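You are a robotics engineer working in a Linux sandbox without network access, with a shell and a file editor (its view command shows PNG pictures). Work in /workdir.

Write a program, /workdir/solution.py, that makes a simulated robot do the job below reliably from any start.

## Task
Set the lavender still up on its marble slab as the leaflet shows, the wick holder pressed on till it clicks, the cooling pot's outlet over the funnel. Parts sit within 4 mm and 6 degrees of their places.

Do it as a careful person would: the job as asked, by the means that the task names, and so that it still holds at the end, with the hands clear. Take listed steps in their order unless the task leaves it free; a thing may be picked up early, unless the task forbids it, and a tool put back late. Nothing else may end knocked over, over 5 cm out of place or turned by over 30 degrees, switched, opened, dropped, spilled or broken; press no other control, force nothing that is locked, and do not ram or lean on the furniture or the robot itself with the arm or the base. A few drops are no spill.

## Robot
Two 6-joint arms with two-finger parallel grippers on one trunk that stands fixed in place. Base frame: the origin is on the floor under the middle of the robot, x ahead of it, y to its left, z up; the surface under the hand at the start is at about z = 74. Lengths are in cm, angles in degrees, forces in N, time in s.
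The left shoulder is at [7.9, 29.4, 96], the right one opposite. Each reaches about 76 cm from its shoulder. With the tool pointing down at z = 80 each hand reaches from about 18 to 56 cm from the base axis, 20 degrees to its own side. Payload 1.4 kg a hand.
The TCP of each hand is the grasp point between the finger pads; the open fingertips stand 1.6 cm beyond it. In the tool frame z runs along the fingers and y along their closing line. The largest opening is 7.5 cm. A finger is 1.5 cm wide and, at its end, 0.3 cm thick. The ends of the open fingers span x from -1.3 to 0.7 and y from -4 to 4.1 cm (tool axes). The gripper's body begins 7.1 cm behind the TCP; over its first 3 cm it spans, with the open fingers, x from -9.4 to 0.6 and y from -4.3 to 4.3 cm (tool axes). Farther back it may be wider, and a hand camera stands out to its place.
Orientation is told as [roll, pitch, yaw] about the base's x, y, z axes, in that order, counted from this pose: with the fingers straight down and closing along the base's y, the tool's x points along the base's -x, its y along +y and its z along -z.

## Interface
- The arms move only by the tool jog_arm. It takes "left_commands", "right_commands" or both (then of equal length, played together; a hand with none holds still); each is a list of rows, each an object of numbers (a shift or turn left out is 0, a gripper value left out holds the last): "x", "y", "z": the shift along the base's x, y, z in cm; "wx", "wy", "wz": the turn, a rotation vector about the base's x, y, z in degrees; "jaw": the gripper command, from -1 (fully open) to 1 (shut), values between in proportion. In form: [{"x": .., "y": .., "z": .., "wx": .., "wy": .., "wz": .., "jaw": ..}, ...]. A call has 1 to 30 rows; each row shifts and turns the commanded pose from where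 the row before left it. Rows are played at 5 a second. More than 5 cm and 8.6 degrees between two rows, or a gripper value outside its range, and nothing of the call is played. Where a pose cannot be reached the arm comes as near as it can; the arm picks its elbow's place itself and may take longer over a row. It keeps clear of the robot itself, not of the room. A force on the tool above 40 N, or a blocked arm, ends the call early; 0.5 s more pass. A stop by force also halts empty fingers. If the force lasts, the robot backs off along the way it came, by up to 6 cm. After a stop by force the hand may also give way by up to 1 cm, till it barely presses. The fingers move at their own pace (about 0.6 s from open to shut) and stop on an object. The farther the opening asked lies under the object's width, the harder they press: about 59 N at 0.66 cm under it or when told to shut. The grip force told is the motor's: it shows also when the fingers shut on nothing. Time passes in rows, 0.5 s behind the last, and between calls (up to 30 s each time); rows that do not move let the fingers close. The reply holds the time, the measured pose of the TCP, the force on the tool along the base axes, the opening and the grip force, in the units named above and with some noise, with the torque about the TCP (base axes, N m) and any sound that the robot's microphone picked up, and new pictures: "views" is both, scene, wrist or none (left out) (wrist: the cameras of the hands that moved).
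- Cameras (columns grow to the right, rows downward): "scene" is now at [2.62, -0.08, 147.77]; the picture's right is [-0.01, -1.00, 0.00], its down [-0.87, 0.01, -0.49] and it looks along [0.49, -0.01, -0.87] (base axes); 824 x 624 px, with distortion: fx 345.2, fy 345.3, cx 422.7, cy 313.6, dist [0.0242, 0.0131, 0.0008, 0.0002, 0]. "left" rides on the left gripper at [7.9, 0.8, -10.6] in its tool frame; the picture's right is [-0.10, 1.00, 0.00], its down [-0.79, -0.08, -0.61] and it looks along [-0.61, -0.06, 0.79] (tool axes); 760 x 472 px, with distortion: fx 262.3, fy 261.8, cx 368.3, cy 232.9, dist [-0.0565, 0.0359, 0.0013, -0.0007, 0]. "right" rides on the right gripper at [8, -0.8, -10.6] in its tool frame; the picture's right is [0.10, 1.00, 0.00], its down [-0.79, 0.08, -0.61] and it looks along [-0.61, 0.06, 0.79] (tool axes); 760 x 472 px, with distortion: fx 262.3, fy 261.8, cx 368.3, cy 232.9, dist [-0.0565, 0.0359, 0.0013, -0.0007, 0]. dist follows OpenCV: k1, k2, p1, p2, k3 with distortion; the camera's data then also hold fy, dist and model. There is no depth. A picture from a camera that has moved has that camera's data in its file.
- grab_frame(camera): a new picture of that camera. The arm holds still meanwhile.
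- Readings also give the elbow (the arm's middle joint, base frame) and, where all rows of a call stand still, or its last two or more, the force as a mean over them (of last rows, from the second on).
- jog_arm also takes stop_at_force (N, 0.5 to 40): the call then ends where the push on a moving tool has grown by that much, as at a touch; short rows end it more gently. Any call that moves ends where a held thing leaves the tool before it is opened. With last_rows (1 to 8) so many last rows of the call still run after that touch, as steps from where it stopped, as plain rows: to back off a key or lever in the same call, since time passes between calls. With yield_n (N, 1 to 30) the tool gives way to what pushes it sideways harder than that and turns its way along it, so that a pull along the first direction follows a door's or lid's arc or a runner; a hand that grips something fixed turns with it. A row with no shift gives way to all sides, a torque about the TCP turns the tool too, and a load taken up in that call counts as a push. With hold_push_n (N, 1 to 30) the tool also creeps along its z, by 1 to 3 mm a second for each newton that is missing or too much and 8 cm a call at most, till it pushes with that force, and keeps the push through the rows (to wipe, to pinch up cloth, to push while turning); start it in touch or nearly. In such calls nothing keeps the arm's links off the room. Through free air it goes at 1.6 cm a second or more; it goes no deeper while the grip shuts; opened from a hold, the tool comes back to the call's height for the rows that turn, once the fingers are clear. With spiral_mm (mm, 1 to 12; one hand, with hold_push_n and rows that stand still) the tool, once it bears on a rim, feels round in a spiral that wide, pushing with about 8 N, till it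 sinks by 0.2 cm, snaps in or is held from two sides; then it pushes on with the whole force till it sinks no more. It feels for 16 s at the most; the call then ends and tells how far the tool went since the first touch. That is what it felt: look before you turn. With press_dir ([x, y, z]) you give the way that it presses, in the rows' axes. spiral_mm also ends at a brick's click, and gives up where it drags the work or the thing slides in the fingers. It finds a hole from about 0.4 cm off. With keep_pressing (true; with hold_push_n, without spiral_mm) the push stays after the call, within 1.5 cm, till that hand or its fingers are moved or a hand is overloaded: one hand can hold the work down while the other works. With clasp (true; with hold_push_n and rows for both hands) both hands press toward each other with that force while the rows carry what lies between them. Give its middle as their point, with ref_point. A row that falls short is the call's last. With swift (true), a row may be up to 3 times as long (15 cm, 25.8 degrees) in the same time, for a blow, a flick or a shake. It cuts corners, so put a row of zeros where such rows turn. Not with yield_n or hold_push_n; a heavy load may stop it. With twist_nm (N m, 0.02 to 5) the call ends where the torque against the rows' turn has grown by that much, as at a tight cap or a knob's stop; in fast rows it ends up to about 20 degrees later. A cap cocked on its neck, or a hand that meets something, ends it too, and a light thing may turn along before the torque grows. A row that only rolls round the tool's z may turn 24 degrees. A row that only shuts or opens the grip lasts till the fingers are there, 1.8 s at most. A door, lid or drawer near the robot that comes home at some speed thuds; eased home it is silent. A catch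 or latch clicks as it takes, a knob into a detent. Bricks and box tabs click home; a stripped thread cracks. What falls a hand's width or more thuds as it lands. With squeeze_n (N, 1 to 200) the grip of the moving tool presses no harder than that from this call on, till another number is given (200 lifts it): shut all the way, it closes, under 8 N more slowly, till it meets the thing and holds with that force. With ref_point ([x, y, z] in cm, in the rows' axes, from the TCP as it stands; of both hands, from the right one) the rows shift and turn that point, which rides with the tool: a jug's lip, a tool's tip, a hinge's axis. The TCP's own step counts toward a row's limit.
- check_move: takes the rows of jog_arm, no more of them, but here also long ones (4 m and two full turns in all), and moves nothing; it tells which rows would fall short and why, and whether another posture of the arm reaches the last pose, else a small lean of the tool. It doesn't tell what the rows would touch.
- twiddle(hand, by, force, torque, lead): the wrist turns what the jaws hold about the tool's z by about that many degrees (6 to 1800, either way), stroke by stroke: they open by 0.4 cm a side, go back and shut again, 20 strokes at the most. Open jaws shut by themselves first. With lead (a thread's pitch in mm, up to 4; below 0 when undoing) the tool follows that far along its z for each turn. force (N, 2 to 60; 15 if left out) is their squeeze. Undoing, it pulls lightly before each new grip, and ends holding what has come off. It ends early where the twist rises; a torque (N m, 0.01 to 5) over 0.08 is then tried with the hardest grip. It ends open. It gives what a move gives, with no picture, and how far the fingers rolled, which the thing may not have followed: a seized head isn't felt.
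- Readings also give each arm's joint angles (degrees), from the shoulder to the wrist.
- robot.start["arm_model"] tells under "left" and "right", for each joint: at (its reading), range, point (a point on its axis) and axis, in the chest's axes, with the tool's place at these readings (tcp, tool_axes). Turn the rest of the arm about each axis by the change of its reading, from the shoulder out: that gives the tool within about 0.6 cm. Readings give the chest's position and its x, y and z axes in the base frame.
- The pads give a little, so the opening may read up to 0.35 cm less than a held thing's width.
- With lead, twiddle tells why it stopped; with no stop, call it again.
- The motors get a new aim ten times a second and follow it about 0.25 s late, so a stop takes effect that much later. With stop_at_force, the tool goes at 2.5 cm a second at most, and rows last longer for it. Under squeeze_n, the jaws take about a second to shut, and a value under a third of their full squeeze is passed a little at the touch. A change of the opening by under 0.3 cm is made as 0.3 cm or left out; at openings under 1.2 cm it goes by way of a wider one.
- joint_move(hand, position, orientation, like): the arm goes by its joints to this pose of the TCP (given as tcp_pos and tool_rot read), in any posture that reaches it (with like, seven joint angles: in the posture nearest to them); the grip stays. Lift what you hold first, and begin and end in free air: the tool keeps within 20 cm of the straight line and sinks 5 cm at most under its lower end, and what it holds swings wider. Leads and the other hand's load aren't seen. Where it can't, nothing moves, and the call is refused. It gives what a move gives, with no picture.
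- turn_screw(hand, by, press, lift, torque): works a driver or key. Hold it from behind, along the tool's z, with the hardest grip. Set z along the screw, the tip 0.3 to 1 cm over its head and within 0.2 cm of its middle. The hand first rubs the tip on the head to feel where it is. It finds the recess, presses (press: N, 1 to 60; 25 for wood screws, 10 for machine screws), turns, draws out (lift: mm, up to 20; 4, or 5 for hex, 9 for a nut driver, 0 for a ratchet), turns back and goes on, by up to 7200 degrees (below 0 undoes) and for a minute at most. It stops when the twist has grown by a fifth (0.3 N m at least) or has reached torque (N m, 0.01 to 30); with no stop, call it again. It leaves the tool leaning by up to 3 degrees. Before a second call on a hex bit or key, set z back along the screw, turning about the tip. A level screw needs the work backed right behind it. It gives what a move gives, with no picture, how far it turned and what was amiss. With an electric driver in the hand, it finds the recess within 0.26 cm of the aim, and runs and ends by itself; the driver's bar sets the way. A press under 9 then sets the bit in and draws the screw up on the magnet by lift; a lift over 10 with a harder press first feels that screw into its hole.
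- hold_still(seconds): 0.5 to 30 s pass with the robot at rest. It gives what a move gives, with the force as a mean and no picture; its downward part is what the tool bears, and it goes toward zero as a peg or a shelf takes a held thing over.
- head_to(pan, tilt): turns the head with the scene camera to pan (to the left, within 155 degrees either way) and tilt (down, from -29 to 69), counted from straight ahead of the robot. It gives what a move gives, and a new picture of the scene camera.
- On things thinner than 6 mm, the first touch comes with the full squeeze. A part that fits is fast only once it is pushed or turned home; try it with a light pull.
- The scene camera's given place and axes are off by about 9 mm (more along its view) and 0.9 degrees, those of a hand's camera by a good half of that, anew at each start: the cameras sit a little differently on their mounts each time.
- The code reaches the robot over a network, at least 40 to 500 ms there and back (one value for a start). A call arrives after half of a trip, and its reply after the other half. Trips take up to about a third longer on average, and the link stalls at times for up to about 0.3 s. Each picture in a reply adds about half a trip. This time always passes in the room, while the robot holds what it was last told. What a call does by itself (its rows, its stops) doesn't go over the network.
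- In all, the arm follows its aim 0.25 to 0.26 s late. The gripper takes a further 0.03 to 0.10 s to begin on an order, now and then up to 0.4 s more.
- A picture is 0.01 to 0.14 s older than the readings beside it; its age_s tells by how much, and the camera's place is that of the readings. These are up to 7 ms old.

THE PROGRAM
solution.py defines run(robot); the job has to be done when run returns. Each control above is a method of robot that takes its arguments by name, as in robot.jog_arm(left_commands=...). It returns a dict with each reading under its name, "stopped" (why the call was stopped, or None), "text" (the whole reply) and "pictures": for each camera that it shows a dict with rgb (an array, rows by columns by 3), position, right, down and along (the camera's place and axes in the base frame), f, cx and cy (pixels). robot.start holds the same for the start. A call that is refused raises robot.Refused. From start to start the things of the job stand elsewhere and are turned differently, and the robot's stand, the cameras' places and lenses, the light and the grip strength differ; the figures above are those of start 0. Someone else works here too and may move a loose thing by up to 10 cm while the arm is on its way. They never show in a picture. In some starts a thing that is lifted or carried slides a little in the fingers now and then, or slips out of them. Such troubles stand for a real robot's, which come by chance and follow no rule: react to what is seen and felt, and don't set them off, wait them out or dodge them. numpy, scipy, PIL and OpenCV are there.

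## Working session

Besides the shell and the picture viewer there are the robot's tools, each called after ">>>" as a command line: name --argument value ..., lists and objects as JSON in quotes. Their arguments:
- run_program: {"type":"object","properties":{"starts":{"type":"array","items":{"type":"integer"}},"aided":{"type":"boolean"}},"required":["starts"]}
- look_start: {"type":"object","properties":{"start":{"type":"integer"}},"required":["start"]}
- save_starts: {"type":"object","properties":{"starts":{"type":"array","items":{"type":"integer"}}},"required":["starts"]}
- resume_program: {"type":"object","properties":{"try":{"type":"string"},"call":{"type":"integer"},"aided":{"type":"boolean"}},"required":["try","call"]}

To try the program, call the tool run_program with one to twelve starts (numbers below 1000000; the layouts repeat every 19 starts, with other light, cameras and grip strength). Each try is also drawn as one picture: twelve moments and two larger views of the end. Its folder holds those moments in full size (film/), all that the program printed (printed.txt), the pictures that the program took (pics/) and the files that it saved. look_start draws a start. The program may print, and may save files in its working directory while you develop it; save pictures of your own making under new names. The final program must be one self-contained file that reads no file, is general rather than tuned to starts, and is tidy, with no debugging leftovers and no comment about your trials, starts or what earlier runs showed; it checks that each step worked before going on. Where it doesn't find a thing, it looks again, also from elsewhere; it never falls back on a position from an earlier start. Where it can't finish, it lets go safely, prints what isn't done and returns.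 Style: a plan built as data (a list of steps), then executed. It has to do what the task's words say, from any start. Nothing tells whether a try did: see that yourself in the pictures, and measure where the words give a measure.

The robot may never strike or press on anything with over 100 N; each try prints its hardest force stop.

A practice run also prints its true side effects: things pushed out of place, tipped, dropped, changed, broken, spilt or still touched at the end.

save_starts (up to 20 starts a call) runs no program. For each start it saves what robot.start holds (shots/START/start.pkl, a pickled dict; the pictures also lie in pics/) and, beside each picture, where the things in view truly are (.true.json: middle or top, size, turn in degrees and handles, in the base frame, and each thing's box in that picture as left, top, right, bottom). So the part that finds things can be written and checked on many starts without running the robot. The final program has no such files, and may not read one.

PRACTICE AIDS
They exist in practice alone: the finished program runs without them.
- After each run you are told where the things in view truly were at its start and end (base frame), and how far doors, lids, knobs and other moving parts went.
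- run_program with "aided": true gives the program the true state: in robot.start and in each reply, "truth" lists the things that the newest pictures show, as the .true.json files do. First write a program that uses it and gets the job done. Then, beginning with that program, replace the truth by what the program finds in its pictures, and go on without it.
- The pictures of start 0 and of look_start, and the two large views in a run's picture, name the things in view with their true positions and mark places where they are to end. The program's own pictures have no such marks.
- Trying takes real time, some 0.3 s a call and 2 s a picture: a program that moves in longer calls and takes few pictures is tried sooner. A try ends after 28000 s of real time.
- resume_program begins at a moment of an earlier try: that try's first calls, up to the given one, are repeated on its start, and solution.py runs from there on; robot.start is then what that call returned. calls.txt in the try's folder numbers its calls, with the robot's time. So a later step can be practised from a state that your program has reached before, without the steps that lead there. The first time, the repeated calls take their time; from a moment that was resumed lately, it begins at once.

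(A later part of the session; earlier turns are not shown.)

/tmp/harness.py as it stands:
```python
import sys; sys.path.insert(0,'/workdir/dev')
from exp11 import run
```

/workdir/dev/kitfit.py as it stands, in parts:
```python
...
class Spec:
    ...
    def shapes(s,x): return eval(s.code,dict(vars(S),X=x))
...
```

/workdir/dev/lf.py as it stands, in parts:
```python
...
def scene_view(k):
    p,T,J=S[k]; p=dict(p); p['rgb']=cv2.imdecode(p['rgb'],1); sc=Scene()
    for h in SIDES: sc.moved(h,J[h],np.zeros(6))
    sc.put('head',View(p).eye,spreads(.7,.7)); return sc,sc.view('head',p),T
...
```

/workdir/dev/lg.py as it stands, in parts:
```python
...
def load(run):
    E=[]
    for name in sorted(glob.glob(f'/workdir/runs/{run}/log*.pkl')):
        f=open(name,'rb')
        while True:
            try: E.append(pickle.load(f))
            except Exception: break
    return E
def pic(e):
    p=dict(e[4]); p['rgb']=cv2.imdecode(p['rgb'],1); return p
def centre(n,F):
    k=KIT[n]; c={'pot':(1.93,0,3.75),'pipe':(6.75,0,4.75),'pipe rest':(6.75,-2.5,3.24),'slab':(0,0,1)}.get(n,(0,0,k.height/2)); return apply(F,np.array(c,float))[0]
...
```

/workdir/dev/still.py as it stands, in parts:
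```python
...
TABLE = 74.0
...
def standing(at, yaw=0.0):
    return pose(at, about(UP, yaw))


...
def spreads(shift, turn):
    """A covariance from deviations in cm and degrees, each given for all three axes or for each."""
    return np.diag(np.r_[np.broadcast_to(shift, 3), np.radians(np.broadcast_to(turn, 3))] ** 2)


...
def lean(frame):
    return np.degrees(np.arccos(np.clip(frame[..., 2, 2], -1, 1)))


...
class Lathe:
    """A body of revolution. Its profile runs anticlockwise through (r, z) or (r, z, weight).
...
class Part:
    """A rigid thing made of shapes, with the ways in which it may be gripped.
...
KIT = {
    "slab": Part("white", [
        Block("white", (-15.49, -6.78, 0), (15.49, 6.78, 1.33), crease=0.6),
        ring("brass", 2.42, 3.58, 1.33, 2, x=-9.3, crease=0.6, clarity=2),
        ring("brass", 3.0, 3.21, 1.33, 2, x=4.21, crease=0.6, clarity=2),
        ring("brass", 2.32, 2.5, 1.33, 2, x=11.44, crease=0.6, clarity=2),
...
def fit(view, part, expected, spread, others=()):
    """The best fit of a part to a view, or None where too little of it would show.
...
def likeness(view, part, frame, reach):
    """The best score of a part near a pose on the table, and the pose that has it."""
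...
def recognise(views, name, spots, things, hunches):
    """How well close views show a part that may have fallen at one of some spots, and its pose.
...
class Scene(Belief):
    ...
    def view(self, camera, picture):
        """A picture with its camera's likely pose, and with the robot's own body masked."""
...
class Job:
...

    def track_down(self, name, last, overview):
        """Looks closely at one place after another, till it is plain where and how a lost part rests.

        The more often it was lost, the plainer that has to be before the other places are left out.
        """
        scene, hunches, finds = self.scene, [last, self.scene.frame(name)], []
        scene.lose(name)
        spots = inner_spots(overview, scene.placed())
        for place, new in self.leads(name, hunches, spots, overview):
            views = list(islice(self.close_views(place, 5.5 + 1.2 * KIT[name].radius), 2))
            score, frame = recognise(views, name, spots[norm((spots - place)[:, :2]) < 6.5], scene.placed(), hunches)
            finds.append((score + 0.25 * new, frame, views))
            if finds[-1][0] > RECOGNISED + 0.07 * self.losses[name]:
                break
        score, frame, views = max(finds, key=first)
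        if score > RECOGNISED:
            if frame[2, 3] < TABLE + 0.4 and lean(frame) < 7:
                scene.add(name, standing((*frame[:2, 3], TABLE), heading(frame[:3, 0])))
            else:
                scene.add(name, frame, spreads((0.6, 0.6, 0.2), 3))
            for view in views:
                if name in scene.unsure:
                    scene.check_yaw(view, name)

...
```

```bash
cd /workdir/dev; export OMP_NUM_THREADS=1 OPENBLAS_NUM_THREADS=1; cat lf.py | head -30; cat rec.py; cat e4.py | head -40; cp /tmp/harness.py ../solution.py
```

```text
from lg import *
from multiprocessing import Pool
import time
S=pickle.load(open('heads.pkl','rb'))
def scene_view(k):
    p,T,J=S[k]; p=dict(p); p['rgb']=cv2.imdecode(p['rgb'],1); sc=Scene()
    for h in SIDES: sc.moved(h,J[h],np.zeros(6))
    sc.put('head',View(p).eye,spreads(.7,.7)); return sc,sc.view('head',p),T
def one(k):
    sc,v,T=scene_view(k); sp=table_spots(v); t=time.time(); s,F=by_its_notch(v,sp); t=time.time()-t
    s2,F2=by_its_notch(v,sp[norm(sp-F[:3,3])>16])
    sc.add('leaflet',F); f=sc.try_fit(v,'head','leaflet')
    sl=np.array(T['slab']['centre'][:2])
    return k,(F[:2,3].round(0).tolist(),round(heading(F[:3,0])),round(norm(F[:2,3]-sl)),round(float(norm(f.frame[:3,3]-F[:3,3])),1) if f else None,round(float(s2),2),round(t,1)),round(float(s),2),f and round(f.quality,2)
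if __name__=='__main__':
    K=sorted(S,key=lambda k:(int(k[1:])%19,k))
    with Pool(2) as p: R=p.map(one,K)
    for lay in range(19): print(lay,' | '.join(f'{k} {a} s{s} q{q}' for k,a,s,q in R if int(k[1:])%19==lay and (not q or q<.5 or s<.7)), '  good',[(a[2],s) for k,a,s,q in R if int(k[1:])%19==lay and q and q>=.5 and s>=.7])
    print(sorted(a[4] for k,a,s,q in R)[-10:],max(a[5] for k,a,s,q in R),sorted(a[3] or 0 for k,a,s,q in R)[-10:])
"""recognise again from the logged close views"""
from lg import *
import time
def again(run,name,ns,spot=None,plan=True):
    E=load(run); es=[e for e in E if e[0]=='see' and e[1] in ns]; views=[]
    for e in es:
        sc=pickle.loads(e[5]); sc.tried=[]; v=sc.view(e[3],pic(e)); v.eye=e[8][e[3]]; views.append(v)
    T=[e[9][name] for e in E if e[0]=='see' and e[1]<=max(ns) and name in e[9]][-1]
    F=es[-1][8]; things=[(KIT[m],F[m]) for m in sc.things if m!=name]
    if spot is None: spot=np.array(T['centre'])
    t0=time.time(); score,frame=recognise(views,name,np.array(spot),things,[])
    print(run,name,ns,f'score {score:.2f}',frame is not None and (centre(name,frame),round(lean(frame))),'true',T['centre'],T.get('tilt'),f'{time.time()-t0:.0f}s')
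    if plan and score>RECOGNISED:
        sc.lose(name); sc.add(name,frame,spreads((.6,.6,.2),3)); t=next_transfer(sc,next(s for s in PLAN if s.part==name),np.random.default_rng(0)); print('   ',t and (t.cost,t.hand,t.step,t.grip),f'{time.time()-t0:.0f}s')
if __name__=='__main__':
    again('035_start33','thermometer',(290,292)); again('035_start29','burner',(76,),(66,27,75))
    for run in ('035_start32','035_start33','035_start34','035_start35','035_start36','035_start37'):
        E=load(run); last=[]
        for e in E:
            if e[0]=='see' and 'close_views' in e[10]: last.append(e[1])
            if e[0]=='plan' and last: again(run,e[2],tuple(last[-2:]),plan=False); last=[]
from ed import sub
s=open('src/47_fallen.py').read()
a=s.index('def likely_spots('); b=s.index('def distinct(')
s=s[:a]+'''def inner_spots(overview, things):
    """The spots of the table top that are clear of its edges and of the leaflet, whose lines mimic parts."""
    spots = table_spots(overview)
    if len(spots):
        rim = cv2.convexHull(spots[:, :2].astype(np.float32))
        spots = spots[[cv2.pointPolygonTest(rim, (x, y), True) > 1.5 for x, y, _ in spots.tolist()]]
    for part, frame in things:
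        if part is KIT["leaflet"]:
            spots = spots[part.distance(local(frame, spots)) > 2]
    return spots


def novelty(view, earlier, name, spots, moved):
    """For each spot, how much of a part of this size has turned up there since an earlier view from the same place.

    The things that are known to have moved are left out.
    """
    change = norm(cv2.GaussianBlur(view.tones - earlier.tones, (0, 0), 1.0)) > 0.05
    change = cv2.morphologyEx(change.astype(np.uint8), cv2.MORPH_OPEN, np.ones((3, 3), np.uint8))
    for part, frame in moved:
        for shape in part.shapes:
            hull = cv2.convexHull(np.round(view.pixels(apply(frame @ shape.frame, shape.skin(0.5)))).astype(np.int32))
            cv2.fillConvexPoly(change, hull, 0)
            cv2.polylines(change, [hull], True, 0, 5)
    size = min(KIT[name].radius, 4)
    scale = view.focal[0] / np.median(norm(spots - view.eye[:3, 3]))
    amounts = cv2.GaussianBlur(change * view.free * (1 - view.paint("table")), (0, 0), 0.6 * size * scale)
    return view.sample(amounts, view.pixels(spots + 0.6 * size * UP))


def hiding_places(view, spots, things):
    """Which of the spots are free, but hidden from a view."""
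    free = np.all([part.distance(local(frame, spots + 0.9 * UP)) > 0.8 for part, frame in things], axis=0)
    return free & ~open_spots(view, spots, things)


'''+s[b:]
```

```bash
cd /workdir/dev; export OMP_NUM_THREADS=1 OPENBLAS_NUM_THREADS=1; cat > t58.py <<'EOF'
"""head score of the thermometer and recognition of it, old and new shape"""
from lf import *
import still as ST
new=KIT['thermometer']
old=Part("white",[Lathe("steel",[(0, 0), (0.16, 0), (0.27, 0.2), (0.27, 1.2, 0), (1.49, 1.2), (1.48, 2.3), (0, 2.3)]),new.shapes[1]],new.grips,weight=0.25,lies=(42,90))
def one(k):
    sc,v,T=scene_view(k)
    if 'thermometer' not in T: return None
    c=np.array(T['thermometer']['centre']); out=[]
    for part in (old,new):
        s,F=ST.likeness(v,part,standing((*c[:2],TABLE)),12); s,F=ST.likeness(v,part,F,3); f=fit(v,part,F,spreads((1.5,1.5,.03),.1)); out+=[s,f.quality if f else 0]
    return out
if __name__=='__main__':
    K=sorted(S); R=np.array([r for r in map(one,K) if r]); np.set_printoptions(precision=2,suppress=True)
    print(len(R),'mean',R.mean(0),'p5',np.percentile(R,5,axis=0),'diff',(R[:,2]-R[:,0]).min(),(R[:,2]-R[:,0]).max())
    print(R[np.argsort(R[:,0])[:12]])
EOF
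time python t58.py; ls *.pkl; grep -l "recognise(" *.py | xargs ls -lt; sed -n 1,40p sh5.py
```

```text
122 mean [1.11 0.39 1.15 0.45] p5 [0. 0. 0. 0.] diff -0.038065433502197266 0.10302329063415527
[[0. 0. 0. 0.]
 [0. 0. 0. 0.]
 [0. 0. 0. 0.]
 [0. 0. 0. 0.]
 [0. 0. 0. 0.]
 [0. 0. 0. 0.]
 [0. 0. 0. 0.]
 [0. 0. 0. 0.]
 [0. 0. 0. 0.]
 [0. 0. 0. 0.]
 [0. 0. 0. 0.]
 [0. 0. 0. 0.]]
a14.pkl
cal1.pkl
cmd.pkl
dp.pkl
eh.pkl
ey.pkl
ey2.pkl
fol.pkl
full_a.pkl
full_b.pkl
full_c.pkl
full_d.pkl
full_e.pkl
full_f.pkl
full_g.pkl
full_h.pkl
full_i.pkl
full_j.pkl
full_k.pkl
heads.pkl
hr_a.pkl
hr_b.pkl
kb2.pkl
leaf.pkl
leaf2.pkl
sideplan.pkl
st.pkl
t14.pkl
-rw-r--r-- 1 agent agent 130154 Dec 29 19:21 still.py
-rw-r--r-- 1 agent agent   9584 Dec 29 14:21 fake.py
-rw-r--r-- 1 agent agent   1126 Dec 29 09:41 a9.py
-rw-r--r-- 1 agent agent   9291 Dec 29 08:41 e1.py
-rw-r--r-- 1 agent agent   2691 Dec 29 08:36 a5.py
-rw-r--r-- 1 agent agent   3066 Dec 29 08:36 e4.py
-rw-r--r-- 1 agent agent   1456 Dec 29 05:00 rec.py
-rw-r--r-- 1 agent agent    744 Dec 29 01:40 sh5.py
-rw-r--r-- 1 agent agent   1360 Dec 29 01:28 sh4.py
from sh2 import *
es=[e for e in shots(RUNS) if e[4]!='head' and e[0][-2:]==sys.argv[1] and e[3].startswith(sys.argv[2])]
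run,_,n,name,cam,p,sc,T,at=es[0]; V=[prep(e) for e in es]; sc=V[-1][0]; V=[v for _,v in V]; c=np.array(T[name]['centre']); part=KIT[name]
g=np.arange(-7,7.1,.7); spots=np.array([(c[0]+x,c[1]+y,74) for x in g for y in g if np.hypot(x,y)<6]); oth=sc.placed(name); R=recognise(V,name,spots,oth); ims=[[],[]]
for s,f in R[:8]:
    for k,v in enumerate(V):
        x=fit(v,part,f,spreads(.05,.5),oth); im=overlay(v,part,f,oth,200); cv2.putText(im,f'{lean(f):.0f} {s:.2f} q{x.quality if x else 0:.2f} p{paint_score(v,part,f,2,oth).max():.2f}',(2,14),0,.45,(255,255,0),1); ims[k].append(im)
save('../pics/a.png',ims[0]+ims[1],8)
real	0m28.785s
user	0m24.036s
sys	0m4.516s
```

```bash
cd /workdir/dev; export OMP_NUM_THREADS=1 OPENBLAS_NUM_THREADS=1; grep -n "RECOGNISED\b.*=" still.py | head -2; cat > t59.py <<'EOF'
"""recognition of a lost thermometer from logged close views, old and new shape"""
from lg import *
import still as ST,os
np.set_printoptions(precision=1,suppress=True)
new=KIT['thermometer']
old=Part("white",[Lathe("steel",[(0, 0), (0.16, 0), (0.27, 0.2), (0.27, 1.2, 0), (1.49, 1.2), (1.48, 2.3), (0, 2.3)]),new.shapes[1]],new.grips,weight=0.25,lies=(42,90))
for run in sorted(os.path.basename(p) for p in glob.glob('/workdir/runs/0[34]*')):
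    E=load(run); last=[]
    for e in E:
        if e[0]=='see' and 'close_views' in e[10] and 'track_down' in e[10]: last.append(e)
        if e[0]=='plan' and last:
            es=last[-2:]; last=[]
            if e[2]!='thermometer': continue
            try:
                views=[]
                for x in es:
                    sc=pickle.loads(x[5]); v=sc.view(x[3],pic(x)); v.eye=x[8][x[3]]; views.append(v)
                T=[x[9]['thermometer'] for x in E if x[0]=='see' and x[1]<=es[-1][1] and 'thermometer' in x[9]][-1]
                F=es[-1][8]; things=[(KIT[m],F[m]) for m in sc.things if m!='thermometer']; c=T['centre']
                g=np.arange(-7,7.1,.7); spots=np.array([(c[0]+x,c[1]+y,74) for x in g for y in g if np.hypot(x,y)<6]); o=''
                for part in (old,new):
                    ST.KIT['thermometer']=part; s,f=ST.recognise(views,'thermometer',spots,things,[])
                    o+=f' | {s:.2f} '+(f'{centre("thermometer",f)} lean {lean(f):.0f}' if f is not None else '')
                print(run,es[-1][1],'true',c,T.get('tilt'),o,flush=True)
            except Exception as x: print(run,'err',repr(x),flush=True)
EOF
nohup python t59.py > /tmp/t59.txt 2>&1 &
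sleep 1; cat ../solution.py
```

```text
1127:RECOGNISED = 0.62
import sys; sys.path.insert(0,'/workdir/dev')
from exp11 import run
```

>>> run_program --starts '[105,162,200,29,48,67,86,2005,124,143]' --aided true

```text
start 105: the program ran to its end; ended at 263 s after 93 calls; force stops 0; side effects: none; picture: runs/052_start105/film.png
truly, at the start (base frame, cm): marble slab middle [46.1, -13.7, 75.0], turned -87.0 degrees; spirit burner middle [43.3, 40.5, 75.6], turned -68.0 degrees; iron trivet middle [44.1, 14.3, 76.9], turned 82.0 degrees; copper boiler middle [56.3, 14.7, 77.7], turned -88.0 degrees; copper column middle [67.9, 27.1, 76.8], turned 163.0 degrees; lavender sieve middle [33.0, 22.7, 77.0], turned 168.0 degrees; onion dome middle [55.5, 26.1, 77.3], turned 91.0 degrees; scent flask middle [42.3, -37.6, 76.5], turned -73.0 degrees; little funnel middle [50.5, -37.7, 75.4], turned -24.0 degrees; walnut pedestal middle [33.2, -23.1, 77.5], turned -175.0 degrees; cooling pot middle [61.5, -18.0, 77.7], turned 68.0 degrees; cooling coil middle [36.3, -53.1, 79.2], turned -56.0 degrees; swan neck pipe middle [63.5, -43.0, 79.4], turned -90.0 degrees; still thermometer middle [76.6, -38.8, 75.1], turned 100.0 degrees; wick holder middle [61.1, 0.0, 74.9], turned -10.0 degrees; pipe holder middle [61.0, -43.0, 77.2], turned -90.0 degrees
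truly, at the end (base frame, cm): marble slab middle [46.1, -13.7, 75.0], turned -87.0 degrees; spirit burner middle [43.3, 40.5, 75.6], turned -68.0 degrees; iron trivet middle [44.1, 14.3, 76.9], turned 82.0 degrees; copper boiler middle [56.3, 14.7, 77.7], turned -88.0 degrees; copper column middle [67.9, 27.1, 76.8], turned 163.0 degrees; lavender sieve middle [33.0, 22.7, 77.0], turned 168.0 degrees; onion dome middle [55.5, 26.1, 77.3], turned 91.0 degrees; scent flask middle [42.3, -37.6, 76.5], turned -73.0 degrees; little funnel middle [34.7, -7.3, 75.4], turned -2.0 degrees; walnut pedestal middle [33.2, -23.1, 77.5], turned -175.0 degrees; cooling pot middle [61.5, -18.0, 77.7], turned 68.0 degrees; cooling coil middle [36.3, -53.1, 79.2], turned -56.0 degrees; swan neck pipe middle [47.9, -7.6, 76.0], turned 12.0 degrees; still thermometer middle [76.6, -38.7, 75.2], turned 101.0 degrees; wick holder middle [61.1, 0.0, 74.9], turned -10.0 degrees; pipe holder middle [52.4, -42.5, 77.2], turned -89.0 degrees
[56] trouble the thermometer stands elsewhere than it seemed
[65] gripped 2.88
[77] gripped 2.9
[89] gripped 2.88
calls 93 sim 263.1 real 704

start 162: the program ran to its end; ended at 297 s after 101 calls; force stops 0; side effects: none; picture: runs/052_start162/film.png
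truly, at the start (base frame, cm): marble slab middle [46.1, -13.7, 75.0], turned -87.0 degrees; spirit burner middle [43.3, 40.5, 75.6], turned -68.0 degrees; iron trivet middle [44.1, 14.3, 76.9], turned 82.0 degrees; copper boiler middle [56.3, 14.7, 77.7], turned -88.0 degrees; copper column middle [67.9, 27.1, 76.8], turned 163.0 degrees; lavender sieve middle [33.0, 22.7, 77.0], turned 168.0 degrees; onion dome middle [55.5, 26.1, 77.3], turned 91.0 degrees; scent flask middle [42.3, -37.6, 76.5], turned -73.0 degrees; little funnel middle [50.5, -37.7, 75.4], turned -24.0 degrees; walnut pedestal middle [33.2, -23.1, 77.5], turned -175.0 degrees; cooling pot middle [61.5, -18.0, 77.7], turned 68.0 degrees; cooling coil middle [36.3, -53.1, 79.2], turned -56.0 degrees; swan neck pipe middle [63.5, -43.0, 79.4], turned -90.0 degrees; still thermometer middle [76.6, -38.8, 75.1], turned 100.0 degrees; wick holder middle [61.1, 0.0, 74.9], turned -10.0 degrees; pipe holder middle [61.0, -43.0, 77.2], turned -90.0 degrees
truly, at the end (base frame, cm): marble slab middle [46.1, -13.7, 75.0], turned -87.0 degrees; spirit burner middle [43.3, 40.5, 75.6], turned -68.0 degrees; iron trivet middle [44.1, 14.3, 76.9], turned 82.0 degrees; copper boiler middle [56.3, 14.7, 77.7], turned -88.0 degrees; copper column middle [67.9, 27.1, 76.8], turned 163.0 degrees; lavender sieve middle [33.0, 22.7, 77.0], turned 168.0 degrees; onion dome middle [55.5, 26.1, 77.3], turned 91.0 degrees; scent flask middle [42.3, -37.6, 76.5], turned -73.0 degrees; little funnel middle [34.9, -8.1, 75.4], turned -7.0 degrees; walnut pedestal middle [33.2, -23.1, 77.5], turned -175.0 degrees; cooling pot middle [61.5, -18.0, 77.7], turned 68.0 degrees; cooling coil middle [36.3, -53.1, 79.2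], turned -56.0 degrees; swan neck pipe middle [47.8, -7.3, 76.0], turned 5.0 degrees; still thermometer middle [76.7, -38.9, 75.2], turned 103.0 degrees; wick holder middle [61.1, 0.0, 74.9], turned -10.0 degrees; pipe holder middle [52.3, -42.4, 77.2], turned -88.0 degrees
[58] trouble the thermometer stands elsewhere than it seemed
[63] trouble out of the right arm's reach
[70] gripped 2.9
[80] gripped 2.87
[87] trouble out of the right arm's reach
[97] gripped 2.87
calls 101 sim 297.4 real 818

start 200: the program ran to its end; ended at 270 s after 95 calls; force stops 0; side effects: none; picture: runs/052_start200/film.png
truly, at the start (base frame, cm): marble slab middle [46.1, -13.7, 75.0], turned -87.0 degrees; spirit burner middle [43.3, 40.5, 75.6], turned -68.0 degrees; iron trivet middle [44.1, 14.3, 76.9], turned 82.0 degrees; copper boiler middle [56.3, 14.7, 77.7], turned -88.0 degrees; copper column middle [67.9, 27.1, 76.8], turned 163.0 degrees; lavender sieve middle [33.0, 22.7, 77.0], turned 168.0 degrees; onion dome middle [55.5, 26.1, 77.3], turned 91.0 degrees; scent flask middle [42.3, -37.6, 76.5], turned -73.0 degrees; little funnel middle [50.5, -37.7, 75.4], turned -24.0 degrees; walnut pedestal middle [33.2, -23.1, 77.5], turned -175.0 degrees; cooling pot middle [61.5, -18.0, 77.7], turned 68.0 degrees; cooling coil middle [36.3, -53.1, 79.2], turned -56.0 degrees; swan neck pipe middle [63.5, -43.0, 79.4], turned -90.0 degrees; still thermometer middle [76.6, -38.8, 75.1], turned 100.0 degrees; wick holder middle [61.1, 0.0, 74.9], turned -10.0 degrees; pipe holder middle [61.0, -43.0, 77.2], turned -90.0 degrees
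truly, at the end (base frame, cm): marble slab middle [46.1, -13.7, 75.0], turned -87.0 degrees; spirit burner middle [43.3, 40.5, 75.6], turned -68.0 degrees; iron trivet middle [44.1, 14.3, 76.9], turned 82.0 degrees; copper boiler middle [56.3, 14.7, 77.7], turned -88.0 degrees; copper column middle [67.9, 27.1, 76.8], turned 163.0 degrees; lavender sieve middle [33.0, 22.7, 77.0], turned 168.0 degrees; onion dome middle [55.5, 26.1, 77.3], turned 91.0 degrees; scent flask middle [42.3, -37.6, 76.5], turned -73.0 degrees; little funnel middle [36.8, 6.4, 75.4], turned 36.0 degrees; walnut pedestal middle [33.2, -23.1, 77.5], turned -175.0 degrees; cooling pot middle [61.5, -18.0, 77.7], turned 68.0 degrees; cooling coil middle [36.3, -53.1, 79.2], turned -56.0 degrees; swan neck pipe middle [47.8, -7.3, 76.0], turned 8.0 degrees; still thermometer middle [76.7, -39.0, 75.2], turned 106.0 degrees; wick holder middle [61.1, 0.0, 74.9], turned -10.0 degrees; pipe holder middle [52.5, -42.6, 77.2], turned -89.0 degrees
[60] trouble the thermometer stands elsewhere than it seemed
[67] gripped 2.9
[79] gripped 2.9
[91] gripped 2.88
calls 95 sim 270.2 real 751

start 29: the program ran to its end; ended at 247 s after 86 calls; force stops 0; side effects: none; picture: runs/052_start29/film.png
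truly, at the start (base frame, cm): marble slab middle [46.1, -13.7, 75.0], turned -87.0 degrees; spirit burner middle [43.3, 40.5, 75.6], turned -68.0 degrees; iron trivet middle [44.1, 14.3, 76.9], turned 82.0 degrees; copper boiler middle [56.3, 14.7, 77.7], turned -88.0 degrees; copper column middle [67.9, 27.1, 76.8], turned 163.0 degrees; lavender sieve middle [33.0, 22.7, 77.0], turned 168.0 degrees; onion dome middle [55.5, 26.1, 77.3], turned 91.0 degrees; scent flask middle [42.3, -37.6, 76.5], turned -73.0 degrees; little funnel middle [50.5, -37.7, 75.4], turned -24.0 degrees; walnut pedestal middle [33.2, -23.1, 77.5], turned -175.0 degrees; cooling pot middle [61.5, -18.0, 77.7], turned 68.0 degrees; cooling coil middle [36.3, -53.1, 79.2], turned -56.0 degrees; swan neck pipe middle [63.5, -43.0, 79.4], turned -90.0 degrees; still thermometer middle [76.6, -38.8, 75.1], turned 100.0 degrees; wick holder middle [61.1, 0.0, 74.9], turned -10.0 degrees; pipe holder middle [61.0, -43.0, 77.2], turned -90.0 degrees
truly, at the end (base frame, cm): marble slab middle [46.1, -13.7, 75.0], turned -87.0 degrees; spirit burner middle [43.3, 40.5, 75.6], turned -68.0 degrees; iron trivet middle [44.1, 14.3, 76.9], turned 82.0 degrees; copper boiler middle [56.3, 14.7, 77.7], turned -88.0 degrees; copper column middle [67.9, 27.1, 76.8], turned 163.0 degrees; lavender sieve middle [33.0, 22.7, 77.0], turned 168.0 degrees; onion dome middle [55.5, 26.1, 77.3], turned 91.0 degrees; scent flask middle [42.3, -37.6, 76.5], turned -73.0 degrees; little funnel middle [37.3, 5.3, 75.5], turned 39.0 degrees; walnut pedestal middle [33.2, -23.1, 77.5], turned -175.0 degrees; cooling pot middle [61.5, -18.0, 77.7], turned 68.0 degrees; cooling coil middle [36.3, -53.1, 79.2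], turned -56.0 degrees; swan neck pipe middle [49.3, -6.4, 76.2], turned 7.0 degrees; still thermometer middle [76.6, -38.6, 75.2], turned 101.0 degrees; wick holder middle [61.1, 0.0, 74.9], turned -10.0 degrees; pipe holder middle [52.5, -43.0, 77.2], turned -89.0 degrees
[56] trouble the thermometer stands elsewhere than it seemed
[60] trouble out of the right arm's reach
[70] gripped 2.88
[82] gripped 2.88
[86] trouble no arm can take the thermometer to its place
calls 86 sim 246.6 real 685

start 48: the program ran to its end; ended at 197 s after 65 calls; force stops 0; side effects: none; picture: runs/052_start48/film.png
truly, at the start (base frame, cm): marble slab middle [46.1, -13.7, 75.0], turned -87.0 degrees; spirit burner middle [43.3, 40.5, 75.6], turned -68.0 degrees; iron trivet middle [44.1, 14.3, 76.9], turned 82.0 degrees; copper boiler middle [56.3, 14.7, 77.7], turned -88.0 degrees; copper column middle [67.9, 27.1, 76.8], turned 163.0 degrees; lavender sieve middle [33.0, 22.7, 77.0], turned 168.0 degrees; onion dome middle [55.5, 26.1, 77.3], turned 91.0 degrees; scent flask middle [42.3, -37.6, 76.5], turned -73.0 degrees; little funnel middle [50.5, -37.7, 75.4], turned -24.0 degrees; walnut pedestal middle [33.2, -23.1, 77.5], turned -175.0 degrees; cooling pot middle [61.5, -18.0, 77.7], turned 68.0 degrees; cooling coil middle [36.3, -53.1, 79.2], turned -56.0 degrees; swan neck pipe middle [63.5, -43.0, 79.4], turned -90.0 degrees; still thermometer middle [76.6, -38.8, 75.1], turned 100.0 degrees; wick holder middle [61.1, 0.0, 74.9], turned -10.0 degrees; pipe holder middle [61.0, -43.0, 77.2], turned -90.0 degrees
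truly, at the end (base frame, cm): marble slab middle [46.1, -13.7, 75.0], turned -87.0 degrees; spirit burner middle [43.3, 40.5, 75.6], turned -68.0 degrees; iron trivet middle [44.1, 14.3, 76.9], turned 82.0 degrees; copper boiler middle [56.3, 14.7, 77.7], turned -88.0 degrees; copper column middle [67.9, 27.1, 76.8], turned 163.0 degrees; lavender sieve middle [33.0, 22.7, 77.0], turned 168.0 degrees; onion dome middle [55.5, 26.1, 77.3], turned 91.0 degrees; scent flask middle [42.3, -37.6, 76.5], turned -73.0 degrees; little funnel middle [34.6, -7.5, 75.4], turned 9.0 degrees; walnut pedestal middle [33.2, -23.1, 77.5], turned -175.0 degrees; cooling pot middle [61.5, -18.0, 77.7], turned 68.0 degrees; cooling coil middle [36.3, -53.1, 79.2], turned -56.0 degrees; swan neck pipe middle [48.8, -7.0, 76.1], turned 8.0 degrees; still thermometer middle [76.6, -38.8, 75.1], turned 100.0 degrees; wick holder middle [61.1, 0.0, 74.9], turned -10.0 degrees; pipe holder middle [52.7, -42.8, 77.2], turned -89.0 degrees
[59] trouble the thermometer stands elsewhere than it seemed
[64] trouble out of the right arm's reach
[65] trouble no arm can take the thermometer to its place
calls 65 sim 196.5 real 551

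start 67: the program ran to its end; ended at 265 s after 86 calls; force stops 0; side effects: none; picture: runs/052_start67/film.png
truly, at the start (base frame, cm): marble slab middle [46.1, -13.7, 75.0], turned -87.0 degrees; spirit burner middle [43.3, 40.5, 75.6], turned -68.0 degrees; iron trivet middle [44.1, 14.3, 76.9], turned 82.0 degrees; copper boiler middle [56.3, 14.7, 77.7], turned -88.0 degrees; copper column middle [67.9, 27.1, 76.8], turned 163.0 degrees; lavender sieve middle [33.0, 22.7, 77.0], turned 168.0 degrees; onion dome middle [55.5, 26.1, 77.3], turned 91.0 degrees; scent flask middle [42.3, -37.6, 76.5], turned -73.0 degrees; little funnel middle [50.5, -37.7, 75.4], turned -24.0 degrees; walnut pedestal middle [33.2, -23.1, 77.5], turned -175.0 degrees; cooling pot middle [61.5, -18.0, 77.7], turned 68.0 degrees; cooling coil middle [36.3, -53.1, 79.2], turned -56.0 degrees; swan neck pipe middle [63.5, -43.0, 79.4], turned -90.0 degrees; still thermometer middle [76.6, -38.8, 75.1], turned 100.0 degrees; wick holder middle [61.1, 0.0, 74.9], turned -10.0 degrees; pipe holder middle [61.0, -43.0, 77.2], turned -90.0 degrees
truly, at the end (base frame, cm): marble slab middle [46.1, -13.7, 75.0], turned -87.0 degrees; spirit burner middle [43.3, 40.5, 75.6], turned -68.0 degrees; iron trivet middle [44.1, 14.3, 76.9], turned 82.0 degrees; copper boiler middle [56.3, 14.7, 77.7], turned -88.0 degrees; copper column middle [67.9, 27.1, 76.8], turned 163.0 degrees; lavender sieve middle [33.0, 22.7, 77.0], turned 168.0 degrees; onion dome middle [55.5, 26.1, 77.3], turned 91.0 degrees; scent flask middle [42.3, -37.6, 76.5], turned -73.0 degrees; little funnel middle [34.6, -7.2, 75.4], turned 9.0 degrees; walnut pedestal middle [33.2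, -23.1, 77.5], turned -175.0 degrees; cooling pot middle [61.5, -18.0, 77.7], turned 68.0 degrees; cooling coil middle [36.3, -53.1, 79.2], turned -56.0 degrees; swan neck pipe middle [47.8, -7.5, 76.0], turned 12.0 degrees; still thermometer middle [76.8, -38.8, 75.1], turned 95.0 degrees; wick holder middle [61.1, 0.0, 74.9], turned -10.0 degrees; pipe holder middle [52.5, -42.7, 77.2], turned -89.0 degrees
[56] trouble the thermometer stands elsewhere than it seemed
[60] trouble out of the right arm's reach
[69] gripped 2.88
[79] gripped 2.88
[85] trouble the thermometer stands elsewhere than it seemed
[86] trouble no arm can take the thermometer to its place
calls 86 sim 264.6 real 749

start 86: the program ran to its end; ended at 301 s after 98 calls; force stops 0; side effects: none; picture: runs/052_start86/film.png
truly, at the start (base frame, cm): marble slab middle [46.1, -13.7, 75.0], turned -87.0 degrees; spirit burner middle [43.3, 40.5, 75.6], turned -68.0 degrees; iron trivet middle [44.1, 14.3, 76.9], turned 82.0 degrees; copper boiler middle [56.3, 14.7, 77.7], turned -88.0 degrees; copper column middle [67.9, 27.1, 76.8], turned 163.0 degrees; lavender sieve middle [33.0, 22.7, 77.0], turned 168.0 degrees; onion dome middle [55.5, 26.1, 77.3], turned 91.0 degrees; scent flask middle [42.3, -37.6, 76.5], turned -73.0 degrees; little funnel middle [50.5, -37.7, 75.4], turned -24.0 degrees; walnut pedestal middle [33.2, -23.1, 77.5], turned -175.0 degrees; cooling pot middle [61.5, -18.0, 77.7], turned 68.0 degrees; cooling coil middle [36.3, -53.1, 79.2], turned -56.0 degrees; swan neck pipe middle [63.5, -43.0, 79.4], turned -90.0 degrees; still thermometer middle [76.6, -38.8, 75.1], turned 100.0 degrees; wick holder middle [61.1, 0.0, 74.9], turned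 -10.0 degrees; spindle holder middle [42.5, 85.5, 76.2], turned -90.0 degrees
truly, at the end (base frame, cm): marble slab middle [46.1, -13.7, 75.0], turned -87.0 degrees; spirit burner middle [43.3, 40.5, 75.6], turned -68.0 degrees; iron trivet middle [44.1, 14.3, 76.9], turned 82.0 degrees; copper boiler middle [56.3, 14.7, 77.7], turned -88.0 degrees; copper column middle [67.9, 27.1, 76.8], turned 163.0 degrees; lavender sieve middle [33.0, 22.7, 77.0], turned 168.0 degrees; onion dome middle [55.5, 26.1, 77.3], turned 91.0 degrees; scent flask middle [42.3, -37.6, 76.5], turned -73.0 degrees; little funnel middle [34.7, -33.7, 75.4], turned 51.0 degrees; walnut pedestal middle [33.2, -23.1, 77.5], turned -175.0 degrees; cooling pot middle [61.5, -18.0, 77.7], turned 68.0 degrees; cooling coil middle [36.3, -53.1, 79.2], turned -56.0 degrees; swan neck pipe middle [48.5, -6.8, 76.0], turned 11.0 degrees; still thermometer middle [76.6, -38.7, 75.2], turned 98.0 degrees; wick holder middle [61.1, 0.0, 74.9], turned -10.0 degrees; pipe holder middle [52.4, -42.5, 77.2], turned -88.0 degrees
[57] trouble the thermometer stands elsewhere than it seemed
[62] trouble out of the right arm's reach
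[70] gripped 2.88
[82] gripped 2.88
[94] gripped 2.91
calls 98 sim 301.1 real 809

start 2005: the program ran to its end; ended at 260 s after 87 calls; force stops 0; side effects: none; picture: runs/052_start2005/film.png
truly, at the start (base frame, cm): marble slab middle [46.1, -13.7, 75.0], turned -87.0 degrees; spirit burner middle [43.3, 40.5, 75.6], turned -68.0 degrees; iron trivet middle [44.1, 14.3, 76.9], turned 82.0 degrees; copper boiler middle [56.3, 14.7, 77.7], turned -88.0 degrees; copper column middle [67.9, 27.1, 76.8], turned 163.0 degrees; lavender sieve middle [33.0, 22.7, 77.0], turned 168.0 degrees; onion dome middle [55.5, 26.1, 77.3], turned 91.0 degrees; scent flask middle [42.3, -37.6, 76.5], turned -73.0 degrees; little funnel middle [50.5, -37.7, 75.4], turned -24.0 degrees; walnut pedestal middle [33.2, -23.1, 77.5], turned -175.0 degrees; cooling pot middle [61.5, -18.0, 77.7], turned 68.0 degrees; cooling coil middle [36.3, -53.1, 79.2], turned -56.0 degrees; swan neck pipe middle [63.5, -43.0, 79.4], turned -90.0 degrees; still thermometer middle [76.6, -38.8, 75.1], turned 100.0 degrees; wick holder middle [61.1, 0.0, 74.9], turned -10.0 degrees; pipe holder middle [61.0, -43.0, 77.2], turned -90.0 degrees
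truly, at the end (base frame, cm): marble slab middle [46.1, -13.7, 75.0], turned -87.0 degrees; spirit burner middle [43.3, 40.5, 75.6], turned -68.0 degrees; iron trivet middle [44.1, 14.3, 76.9], turned 82.0 degrees; copper boiler middle [56.3, 14.7, 77.7], turned -88.0 degrees; copper column middle [67.9, 27.1, 76.8], turned 163.0 degrees; lavender sieve middle [33.0, 22.7, 77.0], turned 168.0 degrees; onion dome middle [55.5, 26.1, 77.3], turned 91.0 degrees; scent flask middle [42.3, -37.6, 76.5], turned -73.0 degrees; little funnel middle [34.6, -8.1, 75.4], turned -3.0 degrees; walnut pedestal middle [33.2, -23.1, 77.5], turned -175.0 degrees; cooling pot middle [61.5, -18.0, 77.7], turned 68.0 degrees; cooling coil middle [36.3, -53.1, 79.2], turned -56.0 degrees; swan neck pipe middle [48.0, -6.7, 76.0], turned 12.0 degrees; still thermometer middle [76.8, -38.8, 75.1], turned 100.0 degrees; wick holder middle [61.1, 0.0, 74.9], turned -10.0 degrees; pipe holder middle [52.5, -42.4, 77.2], turned -89.0 degrees
[59] trouble the thermometer stands elsewhere than it seemed
[68] gripped 2.87
[74] trouble the thermometer stands elsewhere than it seemed
[83] gripped 2.89
[87] trouble no arm can take the thermometer to its place
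calls 87 sim 259.7 real 713

start 124: the program ran to its end; ended at 314 s after 102 calls; force stops 0; side effects: none; picture: runs/052_start124/film.png
truly, at the start (base frame, cm): marble slab middle [46.1, -13.7, 75.0], turned -87.0 degrees; spirit burner middle [43.3, 40.5, 75.6], turned -68.0 degrees; iron trivet middle [44.1, 14.3, 76.9], turned 82.0 degrees; copper boiler middle [56.3, 14.7, 77.7], turned -88.0 degrees; copper column middle [67.9, 27.1, 76.8], turned 163.0 degrees; lavender sieve middle [33.0, 22.7, 77.0], turned 168.0 degrees; onion dome middle [55.5, 26.1, 77.3], turned 91.0 degrees; scent flask middle [42.3, -37.6, 76.5], turned -73.0 degrees; little funnel middle [50.5, -37.7, 75.4], turned -24.0 degrees; walnut pedestal middle [33.2, -23.1, 77.5], turned -175.0 degrees; cooling pot middle [61.5, -18.0, 77.7], turned 68.0 degrees; cooling coil middle [36.3, -53.1, 79.2], turned -56.0 degrees; swan neck pipe middle [63.5, -43.0, 79.4], turned -90.0 degrees; still thermometer middle [76.6, -38.8, 75.1], turned 100.0 degrees; wick holder middle [61.1, 0.0, 74.9], turned -10.0 degrees; pipe holder middle [61.0, -43.0, 77.2], turned -90.0 degrees
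truly, at the end (base frame, cm): marble slab middle [46.1, -13.7, 75.0], turned -87.0 degrees; spirit burner middle [43.3, 40.5, 75.6], turned -68.0 degrees; iron trivet middle [44.1, 14.3, 76.9], turned 82.0 degrees; copper boiler middle [56.3, 14.7, 77.7], turned -88.0 degrees; copper column middle [67.9, 27.1, 76.8], turned 163.0 degrees; lavender sieve middle [33.0, 22.7, 77.0], turned 168.0 degrees; onion dome middle [55.5, 26.1, 77.3], turned 91.0 degrees; scent flask middle [39.2, -44.3, 76.5], turned -68.0 degrees; little funnel middle [34.5, -34.1, 75.4], turned 52.0 degrees; walnut pedestal middle [33.2, -23.1, 77.5], turned -175.0 degrees; cooling pot middle [61.5, -18.0, 77.7], turned 68.0 degrees; cooling coil middle [36.3, -53.1, 79.2], turned -56.0 degrees; swan neck pipe middle [48.8, -5.2, 76.2], turned 8.0 degrees; still thermometer middle [76.6, -38.6, 75.2], turned 100.0 degrees; wick holder middle [61.1, 0.0, 74.9], turned -10.0 degrees; pipe holder middle [50.6, -42.8, 77.2], turned -79.0 degrees
[59] trouble the thermometer stands elsewhere than it seemed
[63] trouble out of the right arm's reach
[69] trouble the thermometer stands elsewhere than it seemed
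[76] gripped 2.9
[88] gripped 2.9
[98] gripped 2.88
calls 102 sim 313.5 real 851

start 143: the program ran to its end; ended at 266 s after 94 calls; force stops 0; side effects: none; picture: runs/052_start143/film.png
truly, at the start (base frame, cm): marble slab middle [46.1, -13.7, 75.0], turned -87.0 degrees; spirit burner middle [43.3, 40.5, 75.6], turned -68.0 degrees; iron trivet middle [44.1, 14.3, 76.9], turned 82.0 degrees; copper boiler middle [56.3, 14.7, 77.7], turned -88.0 degrees; copper column middle [67.9, 27.1, 76.8], turned 163.0 degrees; lavender sieve middle [33.0, 22.7, 77.0], turned 168.0 degrees; onion dome middle [55.5, 26.1, 77.3], turned 91.0 degrees; scent flask middle [42.3, -37.6, 76.5], turned -73.0 degrees; little funnel middle [50.5, -37.7, 75.4], turned -24.0 degrees; walnut pedestal middle [33.2, -23.1, 77.5], turned -175.0 degrees; cooling pot middle [61.5, -18.0, 77.7], turned 68.0 degrees; cooling coil middle [36.3, -53.1, 79.2], turned -56.0 degrees; swan neck pipe middle [63.5, -43.0, 79.4], turned -90.0 degrees; still thermometer middle [76.6, -38.8, 75.1], turned 100.0 degrees; wick holder middle [61.1, 0.0, 74.9], turned -10.0 degrees; pipe holder middle [61.0, -43.0, 77.2], turned -90.0 degrees
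truly, at the end (base frame, cm): marble slab middle [46.1, -13.7, 75.0], turned -87.0 degrees; spirit burner middle [43.3, 40.5, 75.6], turned -68.0 degrees; iron trivet middle [44.1, 14.3, 76.9], turned 82.0 degrees; copper boiler middle [56.3, 14.7, 77.7], turned -88.0 degrees; copper column middle [67.9, 27.1, 76.8], turned 163.0 degrees; lavender sieve middle [33.0, 22.7, 77.0], turned 168.0 degrees; onion dome middle [55.5, 26.1, 77.3], turned 91.0 degrees; scent flask middle [42.3, -37.6, 76.5], turned -73.0 degrees; little funnel middle [34.6, -7.4, 75.4], turned 7.0 degrees; walnut pedestal middle [33.2, -23.1, 77.5], turned -175.0 degrees; cooling pot middle [61.5, -18.0, 77.7], turned 68.0 degrees; cooling coil middle [36.3, -53.1, 79.2], turned -56.0 degrees; swan neck pipe middle [47.9, -7.3, 76.0], turned 6.0 degrees; still thermometer middle [76.6, -38.8, 75.1], turned 102.0 degrees; wick holder middle [61.1, 0.0, 74.9], turned -10.0 degrees; pipe holder middle [52.5, -42.6, 77.2], turned -89.0 degrees
[59] trouble the thermometer stands elsewhere than it seemed
[68] gripped 2.88
[80] gripped 2.88
[90] gripped 2.88
calls 94 sim 265.9 real 708
```

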